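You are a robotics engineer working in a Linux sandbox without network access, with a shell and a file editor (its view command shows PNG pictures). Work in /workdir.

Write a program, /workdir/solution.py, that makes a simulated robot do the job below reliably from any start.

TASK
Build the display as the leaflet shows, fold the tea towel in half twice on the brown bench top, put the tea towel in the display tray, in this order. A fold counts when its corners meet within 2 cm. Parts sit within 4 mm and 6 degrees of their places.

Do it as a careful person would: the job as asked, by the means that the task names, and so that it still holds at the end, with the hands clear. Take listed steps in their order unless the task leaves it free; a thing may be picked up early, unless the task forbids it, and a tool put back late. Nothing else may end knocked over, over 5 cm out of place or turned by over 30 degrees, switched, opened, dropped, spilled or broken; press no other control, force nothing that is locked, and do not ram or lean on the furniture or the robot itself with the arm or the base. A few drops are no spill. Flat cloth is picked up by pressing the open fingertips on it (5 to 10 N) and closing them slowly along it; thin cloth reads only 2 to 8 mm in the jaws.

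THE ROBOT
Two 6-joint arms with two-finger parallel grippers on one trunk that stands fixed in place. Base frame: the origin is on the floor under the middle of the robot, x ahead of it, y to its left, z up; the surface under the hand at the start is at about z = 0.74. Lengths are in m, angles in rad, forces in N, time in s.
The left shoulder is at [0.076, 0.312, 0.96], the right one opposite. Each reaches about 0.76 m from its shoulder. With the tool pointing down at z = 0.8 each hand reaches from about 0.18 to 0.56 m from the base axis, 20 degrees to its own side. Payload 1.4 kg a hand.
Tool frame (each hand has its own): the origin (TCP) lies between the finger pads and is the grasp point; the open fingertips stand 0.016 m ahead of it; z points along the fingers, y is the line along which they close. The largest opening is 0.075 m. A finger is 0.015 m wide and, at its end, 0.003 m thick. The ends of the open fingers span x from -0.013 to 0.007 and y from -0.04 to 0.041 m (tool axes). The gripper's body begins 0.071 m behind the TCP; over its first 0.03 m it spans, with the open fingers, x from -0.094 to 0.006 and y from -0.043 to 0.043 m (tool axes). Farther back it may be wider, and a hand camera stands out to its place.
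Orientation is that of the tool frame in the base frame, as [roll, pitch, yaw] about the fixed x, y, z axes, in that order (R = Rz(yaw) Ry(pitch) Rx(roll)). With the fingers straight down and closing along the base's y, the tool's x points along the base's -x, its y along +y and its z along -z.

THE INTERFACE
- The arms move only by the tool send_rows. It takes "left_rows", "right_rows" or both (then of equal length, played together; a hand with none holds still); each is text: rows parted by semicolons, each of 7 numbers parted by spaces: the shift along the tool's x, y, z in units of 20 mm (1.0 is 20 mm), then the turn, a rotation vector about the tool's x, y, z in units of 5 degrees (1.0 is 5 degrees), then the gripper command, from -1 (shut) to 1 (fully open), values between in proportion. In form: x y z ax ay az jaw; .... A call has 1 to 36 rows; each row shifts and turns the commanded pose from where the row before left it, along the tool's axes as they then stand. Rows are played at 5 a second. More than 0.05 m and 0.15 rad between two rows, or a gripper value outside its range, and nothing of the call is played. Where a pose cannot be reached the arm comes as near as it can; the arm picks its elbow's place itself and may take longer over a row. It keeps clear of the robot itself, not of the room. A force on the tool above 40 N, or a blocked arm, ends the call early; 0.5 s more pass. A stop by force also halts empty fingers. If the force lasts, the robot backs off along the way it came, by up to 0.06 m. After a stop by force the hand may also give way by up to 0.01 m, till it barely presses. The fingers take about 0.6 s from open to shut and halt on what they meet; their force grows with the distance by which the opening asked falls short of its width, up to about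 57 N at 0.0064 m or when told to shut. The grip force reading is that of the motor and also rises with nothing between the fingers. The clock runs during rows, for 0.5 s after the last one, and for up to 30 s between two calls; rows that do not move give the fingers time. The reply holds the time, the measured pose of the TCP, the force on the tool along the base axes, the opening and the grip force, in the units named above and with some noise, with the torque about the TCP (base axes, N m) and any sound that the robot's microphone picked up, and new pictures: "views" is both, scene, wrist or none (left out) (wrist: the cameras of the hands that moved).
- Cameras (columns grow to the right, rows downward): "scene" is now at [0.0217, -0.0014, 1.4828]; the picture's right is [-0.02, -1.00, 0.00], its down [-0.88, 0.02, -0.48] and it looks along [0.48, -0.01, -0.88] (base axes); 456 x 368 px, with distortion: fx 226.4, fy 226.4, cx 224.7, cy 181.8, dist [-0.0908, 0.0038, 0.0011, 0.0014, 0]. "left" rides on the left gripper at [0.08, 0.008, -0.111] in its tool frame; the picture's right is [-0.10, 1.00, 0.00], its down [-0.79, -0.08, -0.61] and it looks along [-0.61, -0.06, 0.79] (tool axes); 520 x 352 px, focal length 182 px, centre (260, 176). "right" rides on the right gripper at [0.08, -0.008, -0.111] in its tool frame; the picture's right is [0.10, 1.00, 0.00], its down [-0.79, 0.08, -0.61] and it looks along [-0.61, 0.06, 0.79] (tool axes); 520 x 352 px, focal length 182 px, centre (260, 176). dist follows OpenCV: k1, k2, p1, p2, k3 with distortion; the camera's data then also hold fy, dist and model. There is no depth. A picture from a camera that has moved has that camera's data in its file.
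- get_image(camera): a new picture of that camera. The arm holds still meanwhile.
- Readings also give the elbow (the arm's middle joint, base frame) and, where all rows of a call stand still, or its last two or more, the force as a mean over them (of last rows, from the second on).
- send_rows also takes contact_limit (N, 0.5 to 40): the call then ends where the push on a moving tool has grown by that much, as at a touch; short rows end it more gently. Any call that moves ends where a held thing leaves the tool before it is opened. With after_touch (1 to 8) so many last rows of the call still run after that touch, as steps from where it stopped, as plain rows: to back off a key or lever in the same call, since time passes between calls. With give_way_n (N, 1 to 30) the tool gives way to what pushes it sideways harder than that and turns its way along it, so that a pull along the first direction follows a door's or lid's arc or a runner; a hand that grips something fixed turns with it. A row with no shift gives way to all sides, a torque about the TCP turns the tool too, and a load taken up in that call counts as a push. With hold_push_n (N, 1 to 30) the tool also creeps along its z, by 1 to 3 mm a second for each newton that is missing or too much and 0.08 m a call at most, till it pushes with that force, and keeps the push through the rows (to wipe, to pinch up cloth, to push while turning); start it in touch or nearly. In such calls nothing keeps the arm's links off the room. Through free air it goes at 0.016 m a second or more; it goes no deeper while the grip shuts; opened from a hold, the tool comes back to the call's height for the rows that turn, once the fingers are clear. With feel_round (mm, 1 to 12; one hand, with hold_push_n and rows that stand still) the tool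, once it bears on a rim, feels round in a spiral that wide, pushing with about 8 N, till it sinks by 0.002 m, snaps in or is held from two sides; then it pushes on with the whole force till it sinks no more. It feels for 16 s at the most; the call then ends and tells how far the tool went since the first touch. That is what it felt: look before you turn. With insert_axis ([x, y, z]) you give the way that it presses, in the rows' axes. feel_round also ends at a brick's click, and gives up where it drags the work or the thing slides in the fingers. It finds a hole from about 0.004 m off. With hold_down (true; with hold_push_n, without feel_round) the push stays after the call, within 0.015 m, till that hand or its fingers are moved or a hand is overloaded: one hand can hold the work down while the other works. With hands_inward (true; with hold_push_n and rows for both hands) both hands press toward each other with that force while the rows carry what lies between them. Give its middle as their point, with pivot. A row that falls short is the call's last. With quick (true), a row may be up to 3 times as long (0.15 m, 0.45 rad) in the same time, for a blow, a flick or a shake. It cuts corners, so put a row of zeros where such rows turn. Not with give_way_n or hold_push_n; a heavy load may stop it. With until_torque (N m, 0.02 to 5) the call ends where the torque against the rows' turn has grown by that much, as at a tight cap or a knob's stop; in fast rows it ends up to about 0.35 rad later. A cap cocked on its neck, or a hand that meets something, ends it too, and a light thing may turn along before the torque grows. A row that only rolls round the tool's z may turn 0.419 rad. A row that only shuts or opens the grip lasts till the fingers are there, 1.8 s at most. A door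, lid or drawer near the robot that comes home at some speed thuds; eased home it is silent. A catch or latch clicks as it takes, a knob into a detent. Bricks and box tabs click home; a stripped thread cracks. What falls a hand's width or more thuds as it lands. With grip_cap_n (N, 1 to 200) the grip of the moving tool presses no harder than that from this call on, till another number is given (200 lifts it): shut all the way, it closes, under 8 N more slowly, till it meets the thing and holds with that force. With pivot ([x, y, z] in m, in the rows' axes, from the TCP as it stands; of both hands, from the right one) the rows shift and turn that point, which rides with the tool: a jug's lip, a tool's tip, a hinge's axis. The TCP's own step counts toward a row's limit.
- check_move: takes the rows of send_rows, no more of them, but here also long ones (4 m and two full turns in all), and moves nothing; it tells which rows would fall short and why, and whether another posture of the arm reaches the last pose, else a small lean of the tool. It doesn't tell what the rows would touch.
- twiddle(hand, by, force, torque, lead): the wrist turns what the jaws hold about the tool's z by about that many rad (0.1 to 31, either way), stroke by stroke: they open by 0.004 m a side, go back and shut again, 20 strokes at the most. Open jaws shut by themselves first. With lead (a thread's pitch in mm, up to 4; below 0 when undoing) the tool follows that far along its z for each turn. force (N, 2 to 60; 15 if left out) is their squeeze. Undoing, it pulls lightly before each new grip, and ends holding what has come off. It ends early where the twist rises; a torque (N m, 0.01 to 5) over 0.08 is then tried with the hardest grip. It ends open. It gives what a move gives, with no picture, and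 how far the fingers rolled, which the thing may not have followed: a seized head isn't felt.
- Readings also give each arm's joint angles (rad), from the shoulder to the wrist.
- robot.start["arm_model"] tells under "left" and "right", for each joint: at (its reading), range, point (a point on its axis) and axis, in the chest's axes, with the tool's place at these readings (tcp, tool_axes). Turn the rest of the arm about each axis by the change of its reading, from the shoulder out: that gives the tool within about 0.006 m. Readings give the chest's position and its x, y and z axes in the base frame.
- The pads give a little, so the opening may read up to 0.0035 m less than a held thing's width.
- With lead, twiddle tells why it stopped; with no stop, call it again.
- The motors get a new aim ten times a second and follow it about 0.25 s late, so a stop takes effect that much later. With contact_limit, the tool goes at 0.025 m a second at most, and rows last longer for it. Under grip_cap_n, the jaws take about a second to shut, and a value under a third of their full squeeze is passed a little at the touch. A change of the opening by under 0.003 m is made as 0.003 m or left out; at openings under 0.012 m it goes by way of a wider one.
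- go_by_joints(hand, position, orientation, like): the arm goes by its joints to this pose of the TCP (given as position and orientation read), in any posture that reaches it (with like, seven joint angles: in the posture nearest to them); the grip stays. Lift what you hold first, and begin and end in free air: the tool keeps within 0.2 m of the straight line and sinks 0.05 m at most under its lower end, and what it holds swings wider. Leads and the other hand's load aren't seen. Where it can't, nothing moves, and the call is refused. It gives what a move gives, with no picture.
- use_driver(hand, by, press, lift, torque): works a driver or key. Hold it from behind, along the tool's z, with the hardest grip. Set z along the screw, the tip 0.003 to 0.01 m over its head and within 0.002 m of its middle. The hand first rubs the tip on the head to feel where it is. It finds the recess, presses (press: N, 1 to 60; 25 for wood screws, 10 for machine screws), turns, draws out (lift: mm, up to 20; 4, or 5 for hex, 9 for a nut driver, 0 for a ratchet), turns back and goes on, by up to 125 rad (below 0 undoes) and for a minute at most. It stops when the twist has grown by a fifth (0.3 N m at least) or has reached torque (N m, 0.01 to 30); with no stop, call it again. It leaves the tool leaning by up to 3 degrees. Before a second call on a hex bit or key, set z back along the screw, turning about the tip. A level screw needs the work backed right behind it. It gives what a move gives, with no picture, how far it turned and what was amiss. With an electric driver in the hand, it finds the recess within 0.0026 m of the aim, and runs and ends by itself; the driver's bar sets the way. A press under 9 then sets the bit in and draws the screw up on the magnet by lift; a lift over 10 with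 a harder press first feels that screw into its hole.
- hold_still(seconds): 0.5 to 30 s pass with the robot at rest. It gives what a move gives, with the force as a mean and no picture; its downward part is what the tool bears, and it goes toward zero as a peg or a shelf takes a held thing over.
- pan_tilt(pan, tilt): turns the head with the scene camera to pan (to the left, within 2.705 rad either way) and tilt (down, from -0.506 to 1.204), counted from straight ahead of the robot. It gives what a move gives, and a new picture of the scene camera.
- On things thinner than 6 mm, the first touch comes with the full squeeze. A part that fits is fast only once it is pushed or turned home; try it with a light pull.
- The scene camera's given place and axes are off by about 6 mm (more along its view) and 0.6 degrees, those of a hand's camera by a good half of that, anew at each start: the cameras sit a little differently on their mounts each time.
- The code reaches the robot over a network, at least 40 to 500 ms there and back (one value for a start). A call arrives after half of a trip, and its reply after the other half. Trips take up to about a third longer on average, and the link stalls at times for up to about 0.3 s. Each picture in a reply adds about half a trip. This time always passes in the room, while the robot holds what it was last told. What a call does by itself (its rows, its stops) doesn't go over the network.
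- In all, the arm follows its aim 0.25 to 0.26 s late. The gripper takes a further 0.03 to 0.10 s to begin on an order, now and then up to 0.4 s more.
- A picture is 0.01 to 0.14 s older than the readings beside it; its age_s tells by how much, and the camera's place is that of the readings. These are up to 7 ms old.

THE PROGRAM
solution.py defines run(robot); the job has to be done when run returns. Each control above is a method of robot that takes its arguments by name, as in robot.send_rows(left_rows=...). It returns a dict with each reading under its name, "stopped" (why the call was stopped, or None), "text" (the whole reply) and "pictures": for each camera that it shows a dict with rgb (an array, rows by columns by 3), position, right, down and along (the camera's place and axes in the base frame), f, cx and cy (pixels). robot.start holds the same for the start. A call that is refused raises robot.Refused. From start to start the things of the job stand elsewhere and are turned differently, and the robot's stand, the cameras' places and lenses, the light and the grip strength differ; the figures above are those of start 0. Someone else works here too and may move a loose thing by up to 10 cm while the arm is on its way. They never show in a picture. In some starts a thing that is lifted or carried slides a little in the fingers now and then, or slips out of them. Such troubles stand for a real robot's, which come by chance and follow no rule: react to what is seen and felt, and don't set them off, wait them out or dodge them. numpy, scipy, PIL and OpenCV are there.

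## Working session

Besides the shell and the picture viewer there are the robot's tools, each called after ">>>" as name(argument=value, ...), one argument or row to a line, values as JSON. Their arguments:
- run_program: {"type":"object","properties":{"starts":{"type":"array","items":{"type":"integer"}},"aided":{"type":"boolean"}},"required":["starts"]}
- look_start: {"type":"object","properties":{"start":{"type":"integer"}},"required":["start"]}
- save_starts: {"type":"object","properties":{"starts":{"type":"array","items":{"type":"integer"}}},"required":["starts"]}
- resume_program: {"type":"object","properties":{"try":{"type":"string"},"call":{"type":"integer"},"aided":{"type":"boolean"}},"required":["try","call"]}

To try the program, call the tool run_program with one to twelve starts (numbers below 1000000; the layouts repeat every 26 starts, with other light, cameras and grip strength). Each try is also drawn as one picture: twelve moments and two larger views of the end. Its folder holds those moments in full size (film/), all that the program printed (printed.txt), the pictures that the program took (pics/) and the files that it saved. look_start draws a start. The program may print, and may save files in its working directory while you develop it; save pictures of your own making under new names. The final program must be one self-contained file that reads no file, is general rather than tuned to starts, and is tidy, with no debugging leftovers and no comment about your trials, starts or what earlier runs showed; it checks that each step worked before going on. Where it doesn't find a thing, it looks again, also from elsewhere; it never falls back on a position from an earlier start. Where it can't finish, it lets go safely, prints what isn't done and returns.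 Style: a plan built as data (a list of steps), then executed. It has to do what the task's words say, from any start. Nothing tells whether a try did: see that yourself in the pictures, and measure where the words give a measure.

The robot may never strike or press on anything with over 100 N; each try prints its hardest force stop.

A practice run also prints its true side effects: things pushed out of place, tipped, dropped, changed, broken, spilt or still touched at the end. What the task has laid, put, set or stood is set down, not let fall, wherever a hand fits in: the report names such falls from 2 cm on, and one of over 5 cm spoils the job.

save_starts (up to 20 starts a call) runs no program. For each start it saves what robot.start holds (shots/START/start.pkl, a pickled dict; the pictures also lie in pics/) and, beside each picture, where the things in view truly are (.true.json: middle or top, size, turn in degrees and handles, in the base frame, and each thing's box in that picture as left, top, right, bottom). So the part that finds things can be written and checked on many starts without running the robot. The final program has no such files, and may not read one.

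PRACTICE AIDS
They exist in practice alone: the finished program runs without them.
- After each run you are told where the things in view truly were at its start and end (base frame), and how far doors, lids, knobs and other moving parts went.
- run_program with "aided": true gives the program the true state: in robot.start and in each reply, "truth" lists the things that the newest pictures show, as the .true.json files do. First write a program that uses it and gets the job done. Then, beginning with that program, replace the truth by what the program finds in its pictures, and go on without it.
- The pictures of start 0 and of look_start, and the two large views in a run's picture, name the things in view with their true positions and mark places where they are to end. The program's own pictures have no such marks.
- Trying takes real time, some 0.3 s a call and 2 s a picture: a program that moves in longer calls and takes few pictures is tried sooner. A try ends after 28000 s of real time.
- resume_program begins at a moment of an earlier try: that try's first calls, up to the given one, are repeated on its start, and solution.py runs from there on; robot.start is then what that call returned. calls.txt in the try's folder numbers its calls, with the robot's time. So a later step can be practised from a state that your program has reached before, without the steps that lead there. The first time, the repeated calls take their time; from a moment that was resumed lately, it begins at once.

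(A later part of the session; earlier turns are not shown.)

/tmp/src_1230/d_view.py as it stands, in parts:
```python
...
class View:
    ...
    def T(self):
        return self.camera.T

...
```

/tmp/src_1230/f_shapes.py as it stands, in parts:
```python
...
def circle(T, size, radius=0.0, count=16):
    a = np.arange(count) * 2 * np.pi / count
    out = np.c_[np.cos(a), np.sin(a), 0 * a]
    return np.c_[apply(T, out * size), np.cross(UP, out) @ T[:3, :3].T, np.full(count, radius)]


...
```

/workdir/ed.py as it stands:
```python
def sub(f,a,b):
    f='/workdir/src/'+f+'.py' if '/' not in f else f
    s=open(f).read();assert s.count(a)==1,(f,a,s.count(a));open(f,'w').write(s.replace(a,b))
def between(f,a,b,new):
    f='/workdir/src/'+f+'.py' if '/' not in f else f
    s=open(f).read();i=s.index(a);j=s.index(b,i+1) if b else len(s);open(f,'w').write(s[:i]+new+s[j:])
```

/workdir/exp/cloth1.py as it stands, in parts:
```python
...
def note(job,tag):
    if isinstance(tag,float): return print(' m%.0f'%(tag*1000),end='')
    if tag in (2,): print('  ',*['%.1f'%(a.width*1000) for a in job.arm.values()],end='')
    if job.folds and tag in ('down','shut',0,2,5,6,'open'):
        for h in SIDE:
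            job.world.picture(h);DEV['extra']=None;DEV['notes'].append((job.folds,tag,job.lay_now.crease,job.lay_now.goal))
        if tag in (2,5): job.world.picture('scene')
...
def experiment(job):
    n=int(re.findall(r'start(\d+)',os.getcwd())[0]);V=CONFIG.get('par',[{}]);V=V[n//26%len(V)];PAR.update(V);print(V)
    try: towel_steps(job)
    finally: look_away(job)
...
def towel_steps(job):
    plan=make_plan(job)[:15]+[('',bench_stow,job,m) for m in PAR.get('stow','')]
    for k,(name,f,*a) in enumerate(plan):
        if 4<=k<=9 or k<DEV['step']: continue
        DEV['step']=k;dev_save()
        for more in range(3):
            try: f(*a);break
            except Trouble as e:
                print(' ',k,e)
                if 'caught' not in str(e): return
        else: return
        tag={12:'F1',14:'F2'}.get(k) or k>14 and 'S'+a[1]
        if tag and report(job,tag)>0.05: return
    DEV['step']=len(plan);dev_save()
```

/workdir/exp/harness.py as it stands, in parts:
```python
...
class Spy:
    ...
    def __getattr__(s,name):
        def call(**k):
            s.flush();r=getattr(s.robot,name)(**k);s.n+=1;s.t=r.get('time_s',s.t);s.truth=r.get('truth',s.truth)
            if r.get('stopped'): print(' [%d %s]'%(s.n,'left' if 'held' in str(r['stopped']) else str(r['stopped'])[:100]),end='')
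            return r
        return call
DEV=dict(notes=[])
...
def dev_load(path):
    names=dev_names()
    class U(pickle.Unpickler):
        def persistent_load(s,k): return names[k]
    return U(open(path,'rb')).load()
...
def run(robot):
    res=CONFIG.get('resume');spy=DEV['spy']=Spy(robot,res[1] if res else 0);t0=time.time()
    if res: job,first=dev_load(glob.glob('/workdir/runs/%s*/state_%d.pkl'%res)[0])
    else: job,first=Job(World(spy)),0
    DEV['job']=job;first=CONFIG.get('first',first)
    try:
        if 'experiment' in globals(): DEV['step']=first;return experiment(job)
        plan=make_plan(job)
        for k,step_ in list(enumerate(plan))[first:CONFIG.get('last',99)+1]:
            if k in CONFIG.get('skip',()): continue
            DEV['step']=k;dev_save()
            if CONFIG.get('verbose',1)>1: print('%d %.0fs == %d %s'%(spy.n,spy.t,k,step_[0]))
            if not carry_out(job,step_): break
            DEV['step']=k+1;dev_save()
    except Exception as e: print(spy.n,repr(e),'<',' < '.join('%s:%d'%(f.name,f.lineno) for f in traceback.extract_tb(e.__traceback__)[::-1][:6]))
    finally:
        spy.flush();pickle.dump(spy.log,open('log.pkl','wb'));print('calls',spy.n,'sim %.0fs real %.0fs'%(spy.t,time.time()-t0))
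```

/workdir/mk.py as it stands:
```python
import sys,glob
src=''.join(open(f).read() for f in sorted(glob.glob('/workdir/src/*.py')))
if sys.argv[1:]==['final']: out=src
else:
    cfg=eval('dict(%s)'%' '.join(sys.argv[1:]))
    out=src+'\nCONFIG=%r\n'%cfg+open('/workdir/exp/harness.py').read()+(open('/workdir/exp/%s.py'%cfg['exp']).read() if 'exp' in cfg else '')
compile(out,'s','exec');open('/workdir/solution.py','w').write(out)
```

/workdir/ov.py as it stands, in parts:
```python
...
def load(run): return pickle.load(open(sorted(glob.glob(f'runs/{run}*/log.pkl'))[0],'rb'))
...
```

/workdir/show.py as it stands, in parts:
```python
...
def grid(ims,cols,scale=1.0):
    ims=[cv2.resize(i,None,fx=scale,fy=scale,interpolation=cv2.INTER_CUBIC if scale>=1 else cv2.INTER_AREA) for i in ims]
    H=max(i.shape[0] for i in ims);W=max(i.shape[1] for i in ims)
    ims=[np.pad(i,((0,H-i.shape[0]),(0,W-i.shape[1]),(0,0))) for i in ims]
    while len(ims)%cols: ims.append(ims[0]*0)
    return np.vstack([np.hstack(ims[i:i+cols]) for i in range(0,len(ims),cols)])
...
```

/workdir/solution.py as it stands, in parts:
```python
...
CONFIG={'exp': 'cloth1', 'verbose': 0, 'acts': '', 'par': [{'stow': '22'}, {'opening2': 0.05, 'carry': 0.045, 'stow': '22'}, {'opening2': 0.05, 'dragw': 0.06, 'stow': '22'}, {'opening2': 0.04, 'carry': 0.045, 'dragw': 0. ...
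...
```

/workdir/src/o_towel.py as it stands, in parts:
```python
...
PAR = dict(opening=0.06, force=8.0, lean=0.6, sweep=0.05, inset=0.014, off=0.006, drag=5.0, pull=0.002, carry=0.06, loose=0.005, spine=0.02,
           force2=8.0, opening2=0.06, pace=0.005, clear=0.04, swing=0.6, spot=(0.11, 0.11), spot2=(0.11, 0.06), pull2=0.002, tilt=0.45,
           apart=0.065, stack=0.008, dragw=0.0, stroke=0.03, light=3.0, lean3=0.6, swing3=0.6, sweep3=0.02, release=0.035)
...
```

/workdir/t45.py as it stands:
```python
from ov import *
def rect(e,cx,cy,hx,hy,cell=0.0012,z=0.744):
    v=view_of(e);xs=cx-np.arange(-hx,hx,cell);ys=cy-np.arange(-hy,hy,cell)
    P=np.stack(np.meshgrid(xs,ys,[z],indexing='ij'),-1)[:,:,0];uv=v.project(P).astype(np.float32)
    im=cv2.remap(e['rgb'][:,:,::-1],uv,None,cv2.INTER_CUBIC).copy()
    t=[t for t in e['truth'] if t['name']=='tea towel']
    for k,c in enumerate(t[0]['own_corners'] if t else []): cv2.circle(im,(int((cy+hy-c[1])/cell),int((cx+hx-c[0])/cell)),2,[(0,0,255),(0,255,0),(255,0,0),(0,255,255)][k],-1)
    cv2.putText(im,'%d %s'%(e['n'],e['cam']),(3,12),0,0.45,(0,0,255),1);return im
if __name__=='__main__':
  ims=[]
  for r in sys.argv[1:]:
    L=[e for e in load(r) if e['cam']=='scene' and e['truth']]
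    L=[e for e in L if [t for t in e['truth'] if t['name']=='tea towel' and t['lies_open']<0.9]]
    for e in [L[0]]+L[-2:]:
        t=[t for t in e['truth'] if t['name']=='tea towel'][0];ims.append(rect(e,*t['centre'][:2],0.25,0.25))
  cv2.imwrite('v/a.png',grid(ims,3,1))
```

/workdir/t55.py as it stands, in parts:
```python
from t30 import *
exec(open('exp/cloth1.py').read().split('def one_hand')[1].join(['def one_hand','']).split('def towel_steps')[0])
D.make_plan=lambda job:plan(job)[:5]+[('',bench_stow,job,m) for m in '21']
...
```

>>> run_program(
  starts=[12,38,64,35,87,5,46,70,79,100,71,9],
  aided=true,
)

```text
start 12: the program ran to its end; ended at 511 s after 212 calls; force stops 7, the hardest at 61 N; side effects: none; picture: runs/038_start12/film.png
truly, at the start (base frame, m): display tray middle [0.426, -0.482, 0.754], turned 85.0 degrees; sign post middle [0.509, 0.353, 0.799], turned 156.0 degrees; sign post middle [0.49, 0.312, 0.799], turned 156.0 degrees; dark green sign middle [0.321, 0.248, 0.765], turned -9.0 degrees; cream label block middle [0.272, 0.389, 0.763], turned 69.0 degrees; little woven hoop middle [0.464, 0.252, 0.788], turned -114.0 degrees; tea towel middle [0.395, -0.04, 0.741], its own corners [[0.229, -0.273, 0.741], [0.546, -0.277, 0.745], [0.554, 0.185, 0.741], [0.237, 0.188, 0.741]], 100% lying open; brown bench top top [0.58, -0.05, 0.74], turned -90.0 degrees; display tray top [0.438, -0.483, 0.745], turned 85.0 degrees; post block middle [0.484, 0.298, 0.751], turned -114.0 degrees
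truly, at the end (base frame, m): tea towel middle [0.418, 0.029, 0.753], its own corners [[0.489, -0.116, 0.741], [0.471, -0.114, 0.753], [0.401, 0.005, 0.742], [0.397, 0.0, 0.741]], 25% lying open; brown bench top top [0.58, -0.05, 0.74], turned -90.0 degrees
{'stow': '22'}
 [94 left]   2.2 2.2  107 F1 W7 (5,2) (4,4) top 15 0.53
 m-1   2.2 4.0  164 F2 W19 (-9,-3) (2,2) (-14,-11) (-3,-5) top 30 0.27
 [178 stopped in row 16 (right hand): the force on the tool passed its limit at 50 N (the readings are fro] [179 stopped in row 4 (right hand): the force on the tool passed its limit at 61 N (the readings are from] [180 stopped in row 4 (right hand): the force on the tool passed its limit at 48 N (the readings are from] [181 stopped in row 4 (right hand): the force on the tool passed its limit at 57 N (the readings are from] [182 stopped in row 4 (right hand): the force on the tool passed its limit at 53 N (the readings are from] [183 stopped in row 4 (right hand): the force on the tool passed its limit at 48 N (the readings are from] [186 stopped in row 3 (left hand): the force on the tool passed its limit at 40 N (the readings are from ]   13.0 15.1  211 S2 W149 (91,-116) (69,-119) (18,-2) (-4,-5) top 49 0.25
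calls 212 sim 511s real 708s

start 38: the program ran to its end; ended at 582 s after 247 calls; force stops 3, the hardest at 46 N; side effects: none; picture: runs/038_start38/film.png
truly, at the start (base frame, m): display tray middle [0.426, -0.482, 0.754], turned 85.0 degrees; sign post middle [0.509, 0.353, 0.799], turned 156.0 degrees; sign post middle [0.49, 0.312, 0.799], turned 156.0 degrees; dark green sign middle [0.321, 0.248, 0.765], turned -9.0 degrees; cream label block middle [0.272, 0.389, 0.763], turned 69.0 degrees; little woven hoop middle [0.464, 0.252, 0.788], turned -114.0 degrees; tea towel middle [0.395, -0.04, 0.741], its own corners [[0.229, -0.273, 0.741], [0.546, -0.277, 0.745], [0.554, 0.185, 0.741], [0.237, 0.188, 0.741]], 100% lying open; brown bench top top [0.58, -0.05, 0.74], turned -90.0 degrees; display tray top [0.438, -0.483, 0.745], turned 85.0 degrees; post block middle [0.484, 0.298, 0.751], turned -114.0 degrees
truly, at the end (base frame, m): dark green sign middle [0.321, 0.248, 0.765], turned -9.0 degrees; little woven hoop middle [0.464, 0.252, 0.788], turned -114.0 degrees; tea towel middle [0.422, 0.095, 0.752], its own corners [[0.466, -0.048, 0.741], [0.464, -0.023, 0.746], [0.524, 0.055, 0.741], [0.514, 0.031, 0.741]], 29% lying open; brown bench top top [0.58, -0.05, 0.74], turned -90.0 degrees
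{'opening2': 0.05, 'carry': 0.045, 'stow': '22'}
   2.7 2.2  104 F1 W13 (13,4) (4,6) top 18 0.52
 m-2 [135 left] [136 left]   3.1 3.4  163 F2 W29 (-20,-15) (3,-6) (-24,-13) (-1,-5) top 28 0.27
 [177 stopped in row 10 (right hand): the force on the tool passed its limit at 40 N (the readings are fro] [178 stopped in row 12 (left hand): the force on the tool passed its limit at 42 N (the readings are from]   3.2 3.2 [203 left lead [-4 -3  2 -4 -5  3] q [-48 -12 117   9  62 -10] time_s: 497.7 left_position: [0.3804, 0.5553, 1.085] left_orientation: [-3.074, 1.208, -2.747] left_contact_force: [-0.3, -0.2, -3.2] left_ft_torque: ] [204 right lead [-4 -3  3 -3 -5  4] q [-49 -15 117   9  63 -12] ]  205 S2 W28 (-18,-15) (0,-1) (-16,-21) (2,-7) top 20 0.27
 [206 left lead [-4 -3  5 -6 -5  3] q [-49 -14 117   9  61  -9] ] [207 right lead [-4 -3  5 -6 -5  4] q [-50 -16 117   9  62 -12] ] [211 right lead [ 1 -1  1 -4  0  0] q [ 26  19 136  -1  56 -56] ] [212 right lead [ 1 -1  1 -5  1  0] q [ 27  25 137  -9  56 -56] ] [213 right lead [ 1 -3  1 -4  2  0] q [ 27  25 137 -10  57 -56] ] [214 right lead [ 0 -3  0 -4  1  2] q [ 26  25 137 -10  57 -56] ] [215 right lead [ 1 -3 -1 -4  0  1] q [ 28  25 137 -10  57 -55] ] [219 stopped in row 14 (right hand): the force on the tool passed its limit at 46 N (the readings are fro]   4.6 2.2 [244 left lead [-4 -2  4 -5 -4  3] q [-49 -15 116   9  62  -9] ] [245 right lead [-4 -4  3 -3 -5  3] q [-49 -15 117   7  63 -11] ]  246 S2 W118 (-47,-79) (-60,-78) (2,-25) (-10,-24) top 43 0.29
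calls 247 sim 581s real 819s

start 64: the program ran to its end; ended at 491 s after 211 calls; force stops 2, the hardest at 46 N; side effects: none; picture: runs/038_start64/film.png
truly, at the start (base frame, m): display tray middle [0.426, -0.482, 0.754], turned 85.0 degrees; sign post middle [0.509, 0.353, 0.799], turned 156.0 degrees; sign post middle [0.49, 0.312, 0.799], turned 156.0 degrees; dark green sign middle [0.321, 0.248, 0.765], turned -9.0 degrees; cream label block middle [0.272, 0.389, 0.763], turned 69.0 degrees; little woven hoop middle [0.464, 0.252, 0.788], turned -114.0 degrees; tea towel middle [0.395, -0.04, 0.741], its own corners [[0.229, -0.273, 0.741], [0.546, -0.277, 0.745], [0.554, 0.185, 0.741], [0.237, 0.188, 0.741]], 100% lying open; brown bench top top [0.58, -0.05, 0.74], turned -90.0 degrees; display tray top [0.438, -0.483, 0.745], turned 85.0 degrees; post block middle [0.484, 0.298, 0.751], turned -114.0 degrees
truly, at the end (base frame, m): tea towel middle [0.409, -0.006, 0.747], its own corners [[0.44, 0.12, 0.744], [0.47, 0.075, 0.741], [0.49, 0.09, 0.742], [0.495, 0.092, 0.747]], 26% lying open; brown bench top top [0.58, -0.05, 0.74], turned -90.0 degrees
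{'opening2': 0.05, 'dragw': 0.06, 'stow': '22'}
 [98 left]   2.2 2.2  111 F1 W7 (2,3) (4,4) top 15 0.52
 m1   3.4 2.5  168 F2 W17 (-5,6) (-9,1) (7,14) (3,9) top 31 0.27
 [182 stopped in row 17 (left hand): the force on the tool passed its limit at 46 N (the readings are from] [183 stopped in row 7 (left hand): the force on the tool passed its limit at 42 N (the readings are from ]   4.7 4.0  210 S2 W61 (-54,27) (-20,-15) (-29,45) (5,2) top 37 0.26
calls 211 sim 491s real 667s

start 35: the program ran to its end; ended at 428 s after 200 calls; force stops 6, the hardest at 50 N; side effects: none; picture: runs/038_start35/film.png
truly, at the start (base frame, m): display tray middle [0.337, -0.321, 0.754], turned -95.0 degrees; sign post middle [0.419, 0.512, 0.799], turned -150.0 degrees; sign post middle [0.441, 0.473, 0.799], turned -150.0 degrees; dark green sign middle [0.247, 0.535, 0.765], turned 173.0 degrees; cream label block middle [0.482, 0.305, 0.763], turned 180.0 degrees; little woven hoop middle [0.473, 0.416, 0.788], turned -60.0 degrees; tea towel middle [0.345, 0.06, 0.741], its own corners [[0.179, -0.173, 0.741], [0.496, -0.177, 0.745], [0.504, 0.285, 0.741], [0.187, 0.288, 0.741]], 100% lying open; brown bench top top [0.53, 0.05, 0.74], turned -90.0 degrees; display tray top [0.325, -0.32, 0.745], turned -95.0 degrees; post block middle [0.448, 0.46, 0.751], turned -60.0 degrees
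truly, at the end (base frame, m): tea towel middle [0.432, 0.002, 0.761], its own corners [[0.474, -0.126, 0.741], [0.487, -0.104, 0.767], [0.434, -0.031, 0.742], [0.432, -0.038, 0.741]], 20% lying open
{'opening2': 0.05, 'carry': 0.045, 'stow': '22'}
 [69 right lead [-4 -1  1  0 -4  0] q [-50 -19 122   2  62  -8] time_s: 177.8 left_position: [0.362, 0.5532, 1.0821] left_orientation: [-3.068, 1.216, -2.707] left_contact_force: [2.1, 1.0, 1.4] left_ft_torque: [-0] [73 right lead [ 1 -2  4 -1  0  0] q [ 31  35 100  44  90 -45] ] [76 right lead [ 1 -1  5 -3  0  1] q [ 33  39 100  38  90 -44] ] [77 right lead [ 1 -4  5 -3  0  1] q [ 33  39 100  37  91 -42] ] [78 right lead [ 1 -4  5 -2 -1  0] q [ 33  39 100  37  90 -42] ] [79 right lead [ 1 -4  5 -2  1  0] q [ 33  39 100  36  91 -42] ] [81 left]   2.2 2.2  94 F1 W10 (10,1) (9,1) top 17 0.53
 m0 [125 left] [126 left] [127 left]   2.0 2.5  154 F2 W22 (-13,-2) (-3,-7) (-14,-6) (-4,-11) top 31 0.26
 [168 stopped in row 14 (right hand): the force on the tool passed its limit at 41 N (the readings are fro] [169 stopped in row 3 (right hand): the force on the tool passed its limit at 40 N (the readings are from] [170 stopped in row 4 (left hand): the force on the tool passed its limit at 50 N (the readings are from ] [171 stopped in row 4 (left hand): the force on the tool passed its limit at 40 N (the readings are from ] [172 stopped in row 4 (left hand): the force on the tool passed its limit at 48 N (the readings are from ] [173 stopped in row 4 (left hand): the force on the tool passed its limit at 42 N (the readings are from ]   4.0 2.0  199 S2 W103 (41,-88) (52,-73) (-13,-22) (-2,-6) top 72 0.2
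calls 200 sim 428s real 661s

start 87: the program ran to its end; ended at 503 s after 211 calls; force stops 0; side effects: none; picture: runs/038_start87/film.png
truly, at the start (base frame, m): display tray middle [0.337, -0.321, 0.754], turned -95.0 degrees; sign post middle [0.419, 0.512, 0.799], turned -150.0 degrees; sign post middle [0.441, 0.473, 0.799], turned -150.0 degrees; dark green sign middle [0.247, 0.535, 0.765], turned 173.0 degrees; cream label block middle [0.482, 0.305, 0.763], turned 180.0 degrees; little woven hoop middle [0.473, 0.416, 0.788], turned -60.0 degrees; tea towel middle [0.345, 0.06, 0.741], its own corners [[0.179, -0.173, 0.741], [0.496, -0.177, 0.745], [0.504, 0.285, 0.741], [0.187, 0.288, 0.741]], 100% lying open; brown bench top top [0.53, 0.05, 0.74], turned -90.0 degrees; display tray top [0.325, -0.32, 0.745], turned -95.0 degrees; post block middle [0.448, 0.46, 0.751], turned -60.0 degrees
truly, at the end (base frame, m): display tray middle [0.354, -0.436, 0.754], turned -90.0 degrees; tea towel middle [0.379, 0.092, 0.75], its own corners [[0.443, 0.21, 0.758], [0.453, 0.139, 0.741], [0.463, 0.192, 0.741], [0.431, 0.212, 0.743]], 26% lying open; brown bench top top [0.53, 0.05, 0.74], turned -90.0 degrees
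{'opening2': 0.04, 'carry': 0.045, 'dragw': 0.06, 'stow': '22'}
   2.4 2.4  92 F1 W6 (6,1) (0,1) top 16 0.52
 m-1  14 the fingers have not caught the towel
 m3 m1 [151 left]  14 the fingers have not caught the towel
 m-4 m2 [182 left] [183 left]   2.0 2.0  210 F2 W76 (12,-2) (-10,-52) (-10,70) (-32,19) top 49 0.26
calls 211 sim 502s real 698s

start 5: the program ran to its end; ended at 551 s after 251 calls; force stops 3, the hardest at 42 N; side effects: none; picture: runs/038_start5/film.png
truly, at the start (base frame, m): display tray middle [0.487, -0.419, 0.754], turned 94.0 degrees; sign post middle [0.598, 0.338, 0.799], turned 147.0 degrees; sign post middle [0.574, 0.3, 0.799], turned 147.0 degrees; dark green sign middle [0.434, 0.357, 0.765], turned -108.0 degrees; cream label block middle [0.314, 0.221, 0.763], turned 167.0 degrees; little woven hoop middle [0.539, 0.246, 0.788], turned -123.0 degrees; tea towel middle [0.445, -0.04, 0.741], its own corners [[0.279, -0.273, 0.741], [0.596, -0.277, 0.745], [0.604, 0.185, 0.741], [0.287, 0.188, 0.741]], 100% lying open; brown bench top top [0.63, -0.05, 0.74], turned -90.0 degrees; display tray top [0.499, -0.418, 0.745], turned 94.0 degrees; post block middle [0.566, 0.287, 0.751], turned -123.0 degrees
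truly, at the end (base frame, m): tea towel middle [0.422, 0.0, 0.746], its own corners [[0.474, 0.104, 0.745], [0.484, 0.099, 0.741], [0.499, 0.119, 0.741], [0.51, 0.074, 0.744]], 29% lying open; brown bench top top [0.63, -0.05, 0.74], turned -90.0 degrees
{'stow': '22'}
   2.7 2.7  108 F1 W9 (9,1) (3,1) top 16 0.53
 m2 [139 left]   3.7 2.0  166 F2 W19 (-3,4) (-10,0) (10,14) (3,10) top 34 0.27
 [180 stopped in row 13 (right hand): the force on the tool passed its limit at 40 N (the readings are fro] [181 stopped in row 11 (right hand): the force on the tool passed its limit at 42 N (the readings are fro]   3.7 4.1 [206 left lead [-4 -5  6 -6 -5  3] q [-49 -12 116   9  63 -11] time_s: 471.8 left_position: [0.3769, 0.5636, 1.0847] left_orientation: [-3.117, 1.202, -2.761] left_contact_force: [2.8, 3.0, 2.5] left_ft_torque: [-] [207 right lead [-6 -6  7 -6 -8  4] q [-45 -13 115  11  69 -12] ]  208 S2 W23 (-14,18) (-3,1) (-4,2) (7,-15) top 34 0.28
 [209 left lead [-4 -5  5 -5 -5  3] q [-49 -13 117   8  63 -10] ] [210 right lead [-6 -6  9 -9 -8  4] q [-46 -14 115  12  68 -12] ] [214 right lead [ 2  0  3 -7  3 -2] q [ 38  24 125  -1  62 -38] ] [215 left lead [ 1  0  2 -4  3  0] q [ 32  27 123  24  84 -61] ] [215 right lead [ 1  1  2 -7  4 -2] q [ 41  30 127  -8  64 -40] ] [216 left lead [ 0 -3  1 -4  3  0] q [ 31  27 123  24  85 -61] ] [216 right lead [ 0  1  2 -7  4 -2] q [ 40  30 127  -9  64 -40] ] [217 left lead [ 1 -3  1 -4  3  0] q [ 32  27 123  24  85 -61] ] [217 right lead [ 1  1  2 -6  4 -2] q [ 41  30 128  -9  64 -40] ] [218 left lead [ 0 -3  1 -4  3  0] q [ 32  27 123  24  85 -61] ] [218 right lead [ 0  0  2 -6  4 -2] q [ 40  30 127  -9  64 -40] ] [222 stopped in row 13 (right hand): the force on the tool passed its limit at 40 N (the readings are fro] [223 left]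   3.4 2.7 [249 right lead [-3 -2  1 -1 -4  1] q [-48 -18 121   6  66 -10] ]  250 S2 W46 (-36,30) (-15,-19) (-10,4) (11,-45) top 36 0.29
calls 251 sim 551s real 864s

start 46: the program ran to its end; ended at 312 s after 111 calls; force stops 0; side effects: none; picture: runs/038_start46/film.png
truly, at the start (base frame, m): display tray middle [0.493, -0.347, 0.754], turned -9.0 degrees; sign post middle [0.448, 0.517, 0.799], turned -149.0 degrees; sign post middle [0.472, 0.479, 0.799], turned -149.0 degrees; dark green sign middle [0.431, 0.616, 0.765], turned 8.0 degrees; cream label block middle [0.296, 0.44, 0.763], turned -83.0 degrees; little woven hoop middle [0.506, 0.423, 0.788], turned -59.0 degrees; tea towel middle [0.464, 0.094, 0.741], its own corners [[0.298, -0.139, 0.741], [0.615, -0.143, 0.745], [0.623, 0.319, 0.741], [0.306, 0.322, 0.741]], 100% lying open; brown bench top top [0.63, 0.1, 0.74], turned -90.0 degrees; display tray top [0.491, -0.359, 0.745], turned -9.0 degrees; post block middle [0.48, 0.466, 0.751], turned -59.0 degrees
truly, at the end (base frame, m): display tray middle [0.448, -0.402, 0.754], turned -86.0 degrees; tea towel middle [0.426, -0.02, 0.743], its own corners [[0.475, -0.212, 0.741], [0.559, 0.092, 0.746], [0.557, 0.13, 0.741], [0.515, -0.179, 0.742]], 52% lying open; brown bench top top [0.63, 0.1, 0.74], turned -90.0 degrees
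{'opening2': 0.05, 'carry': 0.045, 'stow': '22'}
  12 the fingers have not caught the towel
   2.3 4.4  110 F1 W51 (-40,-33) (2,-38) top 26 0.52
calls 111 sim 312s real 426s

start 70: the program ran to its end; ended at 401 s after 178 calls; force stops 0; side effects: none; picture: runs/038_start70/film.png
truly, at the start (base frame, m): display tray middle [0.515, -0.532, 0.754], turned 43.0 degrees; sign post middle [0.532, 0.305, 0.799], turned -174.0 degrees; sign post middle [0.537, 0.26, 0.799], turned -174.0 degrees; dark green sign middle [0.395, 0.237, 0.765], turned 15.0 degrees; cream label block middle [0.375, 0.328, 0.763], turned -142.0 degrees; little woven hoop middle [0.543, 0.195, 0.788], turned -84.0 degrees; tea towel middle [0.445, -0.09, 0.741], its own corners [[0.279, -0.323, 0.741], [0.596, -0.327, 0.745], [0.604, 0.135, 0.741], [0.287, 0.138, 0.741]], 100% lying open; brown bench top top [0.63, -0.1, 0.74], turned -90.0 degrees; display tray top [0.523, -0.541, 0.745], turned 43.0 degrees; post block middle [0.538, 0.245, 0.751], turned -84.0 degrees
truly, at the end (base frame, m): little woven hoop middle [0.543, 0.195, 0.788], turned -84.0 degrees; tea towel middle [0.41, 0.037, 0.751], its own corners [[0.461, -0.099, 0.741], [0.471, -0.089, 0.748], [0.523, 0.004, 0.743], [0.458, -0.031, 0.741]], 29% lying open; brown bench top top [0.63, -0.1, 0.74], turned -90.0 degrees
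{'opening2': 0.05, 'dragw': 0.06, 'stow': '22'}
   2.3 2.4  112 F1 W36 (12,2) (36,4) top 20 0.52
 m7 m2   3.5 2.0  177 F2 W120 (3,-68) (-52,-93) (-9,-10) (-65,-35) top 40 0.29
calls 178 sim 401s real 563s

start 79: the program ran to its end; ended at 408 s after 181 calls; force stops 0; side effects: none; picture: runs/038_start79/film.png
truly, at the start (base frame, m): display tray middle [0.551, -0.407, 0.754], turned 26.0 degrees; sign post middle [0.496, 0.45, 0.799], turned -173.0 degrees; sign post middle [0.502, 0.405, 0.799], turned -173.0 degrees; dark green sign middle [0.62, 0.601, 0.765], turned -9.0 degrees; cream label block middle [0.385, 0.36, 0.763], turned -76.0 degrees; little woven hoop middle [0.51, 0.341, 0.788], turned -83.0 degrees; tea towel middle [0.541, 0.031, 0.741], its own corners [[0.374, -0.201, 0.741], [0.691, -0.206, 0.745], [0.701, 0.255, 0.741], [0.384, 0.26, 0.741]], 100% lying open; brown bench top top [0.68, 0.05, 0.74], turned -90.0 degrees; display tray top [0.556, -0.418, 0.745], turned 26.0 degrees; post block middle [0.504, 0.39, 0.751], turned -83.0 degrees
truly, at the end (base frame, m): display tray middle [0.535, -0.466, 0.754], turned -87.0 degrees; tea towel middle [0.475, 0.171, 0.759], its own corners [[0.468, 0.174, 0.743], [0.571, 0.135, 0.743], [0.607, 0.132, 0.741], [0.438, 0.186, 0.741]], 24% lying open; brown bench top top [0.68, 0.05, 0.74], turned -90.0 degrees
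{'opening2': 0.04, 'carry': 0.045, 'dragw': 0.06, 'stow': '22'}
 [98 left]   2.4 2.4  111 F1 W45 (23,5) (43,10) top 29 0.5
 m4 m-0 [149 left] [150 left] [151 left] [152 left] [153 left]   1.9 0.0  180 F2 W177 (30,-12) (-36,3) (-102,38) (-168,53) top 52 0.24
calls 181 sim 408s real 567s

start 100: the program ran to its end; ended at 512 s after 213 calls; force stops 0; side effects: none; picture: runs/038_start100/film.png
truly, at the start (base frame, m): display tray middle [0.492, -0.461, 0.754], turned 81.0 degrees; sign post middle [0.462, 0.382, 0.799], turned -147.0 degrees; sign post middle [0.486, 0.344, 0.799], turned -147.0 degrees; dark green sign middle [0.384, 0.296, 0.765], turned 98.0 degrees; cream label block middle [0.302, 0.365, 0.763], turned 27.0 degrees; little woven hoop middle [0.521, 0.289, 0.788], turned -57.0 degrees; tea towel middle [0.395, -0.04, 0.741], its own corners [[0.229, -0.273, 0.741], [0.546, -0.277, 0.745], [0.554, 0.185, 0.741], [0.237, 0.188, 0.741]], 100% lying open; brown bench top top [0.58, -0.05, 0.74], turned -90.0 degrees; display tray top [0.504, -0.463, 0.745], turned 81.0 degrees; post block middle [0.494, 0.331, 0.751], turned -57.0 degrees; display leaflet middle [0.698, -0.022, 0.873], turned -94.0 degrees
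truly, at the end (base frame, m): dark green sign middle [0.384, 0.296, 0.765], turned 98.0 degrees; tea towel middle [0.378, 0.059, 0.747], its own corners [[0.436, -0.042, 0.741], [0.459, -0.054, 0.745], [0.481, -0.043, 0.741], [0.426, -0.044, 0.743]], 29% lying open; brown bench top top [0.58, -0.05, 0.74], turned -90.0 degrees
{'opening2': 0.04, 'carry': 0.045, 'dragw': 0.06, 'stow': '22'}
 [95 left]   2.2 2.2  108 F1 W6 (6,2) (1,2) top 17 0.52
 m0  14 the fingers have not caught the towel
 m1 [161 left]  14 the fingers have not caught the towel
 m-0 [184 left] [185 left]   1.9 2.2  212 F2 W55 (10,1) (-21,-11) (-23,11) (-54,-1) top 38 0.29
calls 213 sim 512s real 699s

start 71: the program ran to its end; ended at 461 s after 221 calls; force stops 6, the hardest at 51 N; side effects: none; picture: runs/038_start71/film.png
truly, at the start (base frame, m): display tray middle [0.517, -0.351, 0.754], turned 17.0 degrees; sign post middle [0.555, 0.574, 0.799], turned -170.0 degrees; sign post middle [0.563, 0.53, 0.799], turned -170.0 degrees; dark green sign middle [0.475, 0.463, 0.765], turned -85.0 degrees; cream label block middle [0.295, 0.384, 0.763], turned 15.0 degrees; little woven hoop middle [0.574, 0.466, 0.788], turned -80.0 degrees; tea towel middle [0.495, 0.118, 0.741], its own corners [[0.347, -0.127, 0.741], [0.663, -0.107, 0.745], [0.637, 0.354, 0.741], [0.321, 0.334, 0.741]], 100% lying open; brown bench top top [0.63, 0.1, 0.74], turned -90.0 degrees; display tray top [0.52, -0.362, 0.745], turned 17.0 degrees; post block middle [0.565, 0.515, 0.751], turned -80.0 degrees
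truly, at the end (base frame, m): display tray middle [0.488, -0.389, 0.754], turned -86.0 degrees; tea towel middle [0.44, 0.018, 0.757], its own corners [[0.499, -0.105, 0.741], [0.511, -0.09, 0.752], [0.488, 0.035, 0.742], [0.51, 0.023, 0.741]], 25% lying open
{'opening2': 0.05, 'dragw': 0.06, 'stow': '22'}
   2.3 2.3  104 F1 W33 (6,4) (33,7) top 20 0.5
 m8 m10 m-1   2.0 3.9  175 F2 W45 (-10,-11) (2,-30) (-12,-13) (0,-33) top 39 0.26
 [189 stopped in row 15 (left hand): the force on the tool passed its limit at 50 N (the readings are from] [190 stopped in row 4 (left hand): the force on the tool passed its limit at 46 N (the readings are from ] [191 stopped in row 4 (left hand): the force on the tool passed its limit at 50 N (the readings are from ] [192 stopped in row 4 (left hand): the force on the tool passed its limit at 49 N (the readings are from ] [193 stopped in row 4 (left hand): the force on the tool passed its limit at 48 N (the readings are from ] [194 stopped in row 4 (left hand): the force on the tool passed its limit at 51 N (the readings are from ]   17.2 14.4  220 S2 W140 (-11,-128) (23,-125) (-12,-15) (22,-12) top 51 0.25
calls 221 sim 461s real 696s

start 9: the program ran to its end; ended at 375 s after 148 calls; force stops 0; side effects: none; picture: runs/038_start9/film.png
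truly, at the start (base frame, m): display tray middle [0.337, -0.321, 0.754], turned -95.0 degrees; sign post middle [0.419, 0.512, 0.799], turned -150.0 degrees; sign post middle [0.441, 0.473, 0.799], turned -150.0 degrees; dark green sign middle [0.247, 0.535, 0.765], turned 173.0 degrees; cream label block middle [0.482, 0.305, 0.763], turned 180.0 degrees; little woven hoop middle [0.473, 0.416, 0.788], turned -60.0 degrees; tea towel middle [0.345, 0.06, 0.741], its own corners [[0.179, -0.173, 0.741], [0.496, -0.177, 0.745], [0.504, 0.285, 0.741], [0.187, 0.288, 0.741]], 100% lying open; brown bench top top [0.53, 0.05, 0.74], turned -90.0 degrees; display tray top [0.325, -0.32, 0.745], turned -95.0 degrees; post block middle [0.448, 0.46, 0.751], turned -60.0 degrees
truly, at the end (base frame, m): display tray middle [0.353, -0.438, 0.754], turned -91.0 degrees; tea towel middle [0.375, 0.094, 0.751], its own corners [[0.502, 0.173, 0.741], [0.348, 0.208, 0.741], [0.428, 0.216, 0.741], [0.466, 0.186, 0.741]], 31% lying open; brown bench top top [0.53, 0.05, 0.74], turned -90.0 degrees
{'stow': '22'}
 [66 right lead [-4 -1  1  0 -4  0] q [-51 -18 122   2  61  -7] time_s: 180.5 left_position: [0.3621, 0.5539, 1.0786] left_orientation: [-3.075, 1.213, -2.712] left_contact_force: [1.4, 2.1, 1.4] left_ft_torque: [-] [69 left lead [-1  3 -4  2  1 -2] q [ 26  42  89  54  83 -78] ] [70 right lead [ 1 -2  4 -1  0  0] q [ 32  34 101  43  90 -43] ] [73 left lead [-1  3 -4  1  0 -2] q [ 26  48  86  50  83 -80] ] [73 right lead [ 1 -2  5 -3  1  1] q [ 33  39 100  38  90 -42] ] [74 right lead [ 1 -4  6 -3  0  1] q [ 33  39 100  37  91 -40] ] [75 left lead [-2  2 -4  2 -1 -1] q [ 25  48  86  51  83 -81] ] [75 right lead [ 0 -4  5 -2 -1  0] q [ 32  39 101  37  90 -41] ]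 [76 right lead [ 1 -4  5 -2  1  0] q [ 33  39 101  36  90 -41] ]   2.6 2.9 [89 right lead [-4 -2 -1  2 -3  0] q [-51 -19 123   1  61  -8] ]  90 F1 W41 (-16,-35) (21,-35) top 20 0.54
 [92 right lead [-4  0 -2  3 -4 -1] q [-52 -18 123   1  60  -8] ] [97 right lead [ 1 -1  5 -2  1  1] q [ 30  34 109  29  98  56] ] [98 right lead [ 0 -4  5 -2  0  1] q [ 29  34 109  29  98  56] ] [99 right lead [ 1 -4  5 -2  0  1] q [ 30  34 109  29  97  56] ] [100 right lead [ 0 -4  5 -2  1  1] q [ 30  34 108  29  98  56] ] [105 right lead [-4 -2  1  0 -4 -1] q [-50 -20 123   1  61  -7] ] [108 left lead [ 0  4 -7  4  1 -2] q [ 21  58  59  71  66 -98] ] [109 right lead [ 1 -2  4 -1  0  0] q [ 34  39  92  39  86 -28] ] [112 right lead [ 1 -2  5 -3 -1  0] q [ 35  44  90  36  85 -34] ] [113 left lead [-1  3 -4  3 -1 -2] q [ 21  54  76  55  66 -89] ] [113 right lead [ 1 -4  5 -3  1  0] q [ 36  44  90  35  86 -34] ] [114 left lead [-1  2 -4  3 -1 -2] q [ 21  54  76  56  65 -89] ] [114 right lead [ 0 -4  5 -3  0  0] q [ 35  44  90  35  86 -34] ] [115 left lead [-1  3 -4  3 -1 -2] q [ 21  54  76  56  65 -89] ] [115 right lead [ 1 -4  5 -3  0  1] q [ 36  44  90  35  86 -34] ] m-2   4.8 2.2 [146 right lead [-4 -1  0  0 -4  0] q [-51 -20 123   1  61  -7] ]  147 F2 W157 (35,-13) (-80,-8) (154,-35) (38,-30) top 51 0.31
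calls 148 sim 374s real 469s
```

```bash
cd /workdir && cat > t60.py <<'E'
from t45 import *
ims=[]
for r in sys.argv[1:]:
    L=[e for e in load(r) if e['cam']=='scene' and e['truth'] and e['n']>30 and min(T[2,3] for T,w in e['tools'].values())>1.05]
    L=[e for e in L if [t for t in e['truth'] if t['name']=='tea towel']]
    op=[[t for t in e['truth'] if t['name']=='tea towel'][0]['lies_open'] for e in L];k=[i for i,o in enumerate(op) if o<0.7][0]
    for e in L[k-2:k+1]:
        t=[t for t in e['truth'] if t['name']=='tea towel'];cx,cy=t[0]['centre'][:2];im=rect(e,cx,cy,0.27,0.21,0.0018)
        for c in e['towel']: cv2.circle(im,(int((cy+.21-c[1])/.0018),int((cx+.27-c[0])/.0018)),4,(255,0,255),1)
        ims.append(im)
cv2.imwrite('v/a.png',grid(ims,6,1))
E
python3 t60.py 038_start70 038_start79 038_start71 038_start46 038_start12 038_start64
```

```text
(no output)
```

View /workdir/v/a.png

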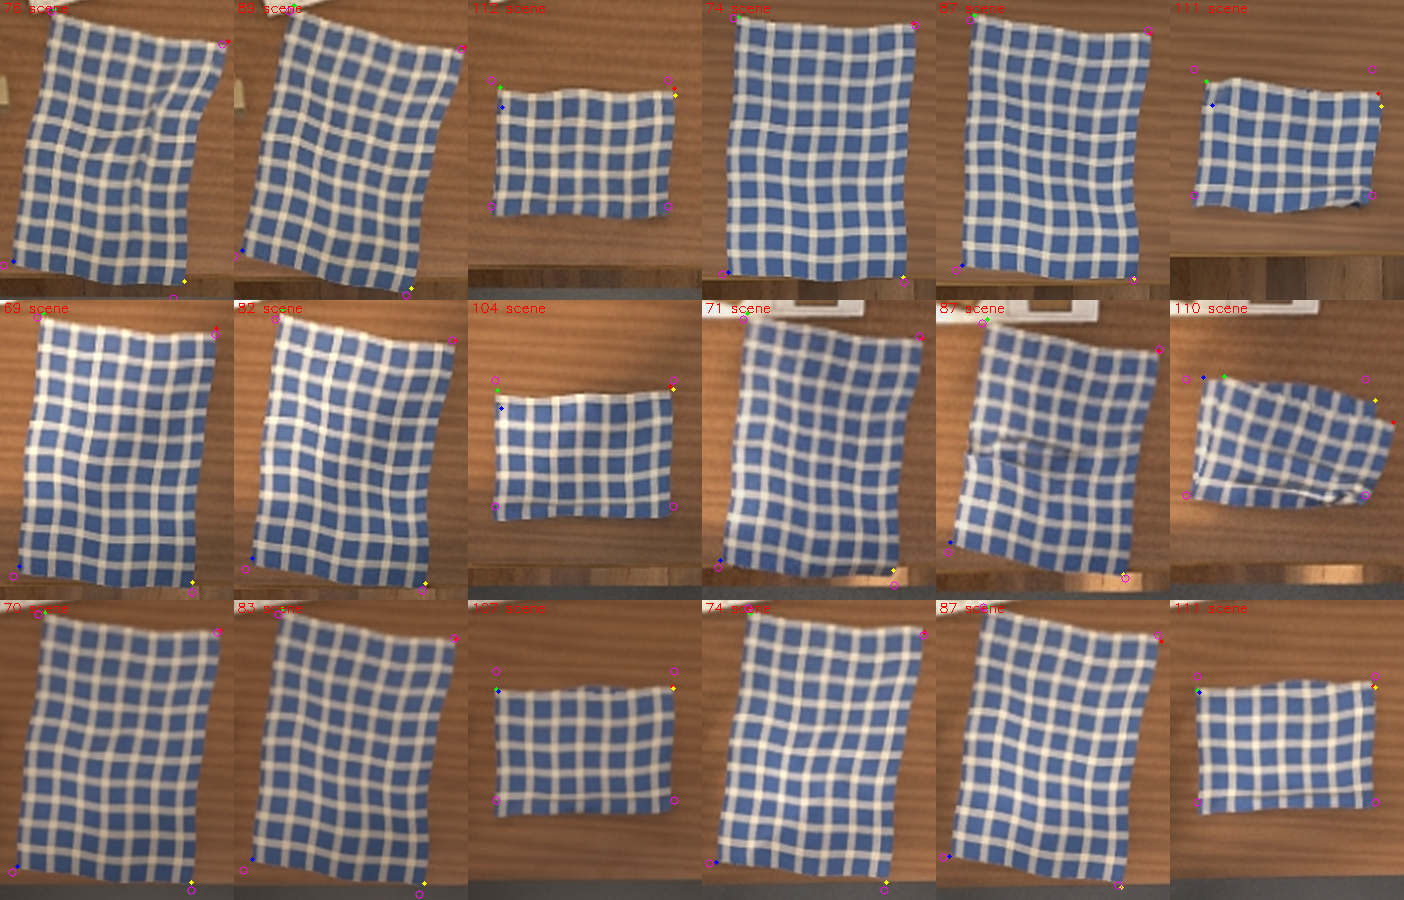

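```bash
cd /workdir && python3 - <<'E'
from ed import *
f='exp/harness.py'
sub(f,'''            if r.get('stopped'): print(' [%d %s]'%(s.n,'left' if 'held' in str(r['stopped']) else str(r['stopped'])[:100]),end='')
''','''            if r.get('stopped'): print(' [%d %s]'%(s.n,'left' if 'held' in str(r['stopped']) else re.sub(r'stopped in |the force on the tool passed its limit at |\\(the readings.*','',str(r['stopped']))[:60]),end='')
            open('texts.txt','a').write('%d %s %s\\n'%(s.n,name,' | '.join(l for l in r.get('text','').split('\\n') if not re.match(r'(left|right)_(pos|ori|ft|joint|elbow|finger)|chest|head',l))))
''')
sub(f,'''    if np.abs(d).max()>3.5: print(' [%d %s lead %s q %s %s]'%(DEV['spy'].n,a.side,d.round().astype(int),np.degrees(a.q).round().astype(int),re.sub(r'\\s+',' ',DEV['job'].rig.text)[:150] if not DEV.get('said') else ''),end='');DEV['said']=1
''','''    if np.abs(d).max()>3.5 and DEV.get('said',0)<2: print(' [%d %s lead %d]'%(DEV['spy'].n,a.side,np.abs(d).max()),end='');DEV['said']=DEV.get('said',0)+1
''')
sub(f,'''    res=CONFIG.get('resume');spy=DEV['spy']=Spy(robot,res[1] if res else 0);t0=time.time()
    if res: job,first=dev_load(glob.glob('/workdir/runs/%s*/state_%d.pkl'%res)[0])
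''','''    res=CONFIG.get('resume');spy=DEV['spy']=Spy(robot,0);t0=time.time()
    if res and robot.start['time_s']>0:
        start=re.findall(r'start(\\d+)',os.getcwd())[0];c=[]
        for d in [d for r in res.split() for d in glob.glob('/workdir/runs/%s*_start%s'%(r,start))]:
            at={int(l.split()[0]):float(l.split()[1]) for l in open(d+'/calls.txt') if l[0].isdigit()}
            c+=[(abs(at.get(n,1e9)-robot.start['time_s']),n,f) for f in glob.glob(d+'/state_*.pkl') for n in [int(f.split('_')[-1][:-4])]]
        _,spy.n,f=min(c);job,first=dev_load(f);print('from',f[14:],'%.1f'%_)
''')
f='exp/cloth1.py'
sub(f,"if job.folds and tag in","if job.folds in PAR.get('watch',()) and tag in")
sub(f,"V=V[n//26%len(V)];","V=V[(int(re.findall(r'runs/(\\d+)',os.getcwd())[0]) if CONFIG.get('resume') else n//26)%len(V)];")
sub(f,"        if 4<=k<=9 or k<DEV['step']: continue","        if 4<=k<=9 or k<DEV['step'] or k>PAR.get('last',99): continue")
E
python3 mk.py "exp='cloth1',verbose=0,acts='',resume='038',par=[dict(watch=(0,),last=12)]"; for s in 71 79 9 5; do ls runs/038_start$s | grep state | tr '\n' ' '; echo; done; sed -n 1,3p runs/038_start71/calls.txt
```

```text
state_0.pkl state_104.pkl state_117.pkl state_16.pkl state_175.pkl state_26.pkl state_5.pkl state_53.pkl state_6.pkl state_79.pkl 
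state_0.pkl state_111.pkl state_124.pkl state_16.pkl state_26.pkl state_5.pkl state_58.pkl state_6.pkl state_84.pkl 
state_0.pkl state_103.pkl state_16.pkl state_24.pkl state_38.pkl state_5.pkl state_6.pkl state_64.pkl state_90.pkl 
state_0.pkl state_108.pkl state_121.pkl state_16.pkl state_166.pkl state_208.pkl state_250.pkl state_26.pkl state_5.pkl state_56.pkl state_6.pkl state_82.pkl 
1 1.4 s send_rows
2 5.5 s send_rows
3 5.6 s get_image
```

>>> resume_program(
  try="038_start71",
  call=79,
  aided=true,
)

```text
start 71: the program ran to its end; ended at 275 s after 43 calls; force stops 0; side effects: none; picture: runs/039_start71/film.png
truly, at the start (base frame, m): display tray middle [0.517, -0.351, 0.754], turned 17.0 degrees; sign post middle [0.555, 0.574, 0.799], turned -170.0 degrees; sign post middle [0.563, 0.53, 0.799], turned -170.0 degrees; dark green sign middle [0.475, 0.463, 0.765], turned -85.0 degrees; cream label block middle [0.295, 0.384, 0.763], turned 15.0 degrees; little woven hoop middle [0.574, 0.466, 0.788], turned -80.0 degrees; tea towel middle [0.495, 0.118, 0.741], its own corners [[0.347, -0.127, 0.741], [0.663, -0.107, 0.745], [0.637, 0.354, 0.741], [0.321, 0.334, 0.741]], 100% lying open; brown bench top top [0.63, 0.1, 0.74], turned -90.0 degrees; display tray top [0.52, -0.362, 0.745], turned 17.0 degrees; post block middle [0.565, 0.515, 0.751], turned -80.0 degrees
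truly, at the end (base frame, m): display tray middle [0.488, -0.389, 0.754], turned -86.0 degrees; tea towel middle [0.428, -0.006, 0.742], its own corners [[0.555, -0.151, 0.741], [0.535, 0.164, 0.743], [0.538, 0.131, 0.741], [0.512, -0.184, 0.742]], 54% lying open; brown bench top top [0.63, 0.1, 0.74], turned -90.0 degrees
from 038_start71/state_79.pkl 0.0
{'watch': (0,), 'last': 12}
   2.3 2.0  121 F1 W54 (43,33) (-3,33) top 17 0.54
calls 122 sim 275s real 100s
```

>>> resume_program(
  try="038_start9",
  call=38,
  aided=true,
)

```text
start 9: the program ran to its end; ended at 259 s after 70 calls; force stops 0; side effects: none; picture: runs/040_start9/film.png
truly, at the start (base frame, m): display tray middle [0.337, -0.321, 0.754], turned -95.0 degrees; sign post middle [0.419, 0.512, 0.799], turned -150.0 degrees; sign post middle [0.441, 0.473, 0.799], turned -150.0 degrees; dark green sign middle [0.247, 0.535, 0.765], turned 173.0 degrees; cream label block middle [0.482, 0.305, 0.763], turned 180.0 degrees; little woven hoop middle [0.473, 0.416, 0.788], turned -60.0 degrees; tea towel middle [0.345, 0.06, 0.741], its own corners [[0.179, -0.173, 0.741], [0.496, -0.177, 0.745], [0.504, 0.285, 0.741], [0.187, 0.288, 0.741]], 100% lying open; brown bench top top [0.53, 0.05, 0.74], turned -90.0 degrees; display tray top [0.325, -0.32, 0.745], turned -95.0 degrees; post block middle [0.448, 0.46, 0.751], turned -60.0 degrees
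truly, at the end (base frame, m): tea towel middle [0.414, 0.001, 0.742], its own corners [[0.514, -0.174, 0.741], [0.53, 0.142, 0.744], [0.508, 0.174, 0.741], [0.534, -0.142, 0.742]], 54% lying open; brown bench top top [0.53, 0.05, 0.74], turned -90.0 degrees
from 038_start9/state_38.pkl 0.0
{'watch': (0,), 'last': 12}
 [67 right lead 3] [71 right lead 3]   2.6 2.9  107 F1 W38 (-20,-32) (22,-32) top 19 0.54
calls 108 sim 259s real 163s
```

```bash
cd /workdir; ls runs | tail -2
```

```text
039_start71
040_start9
```

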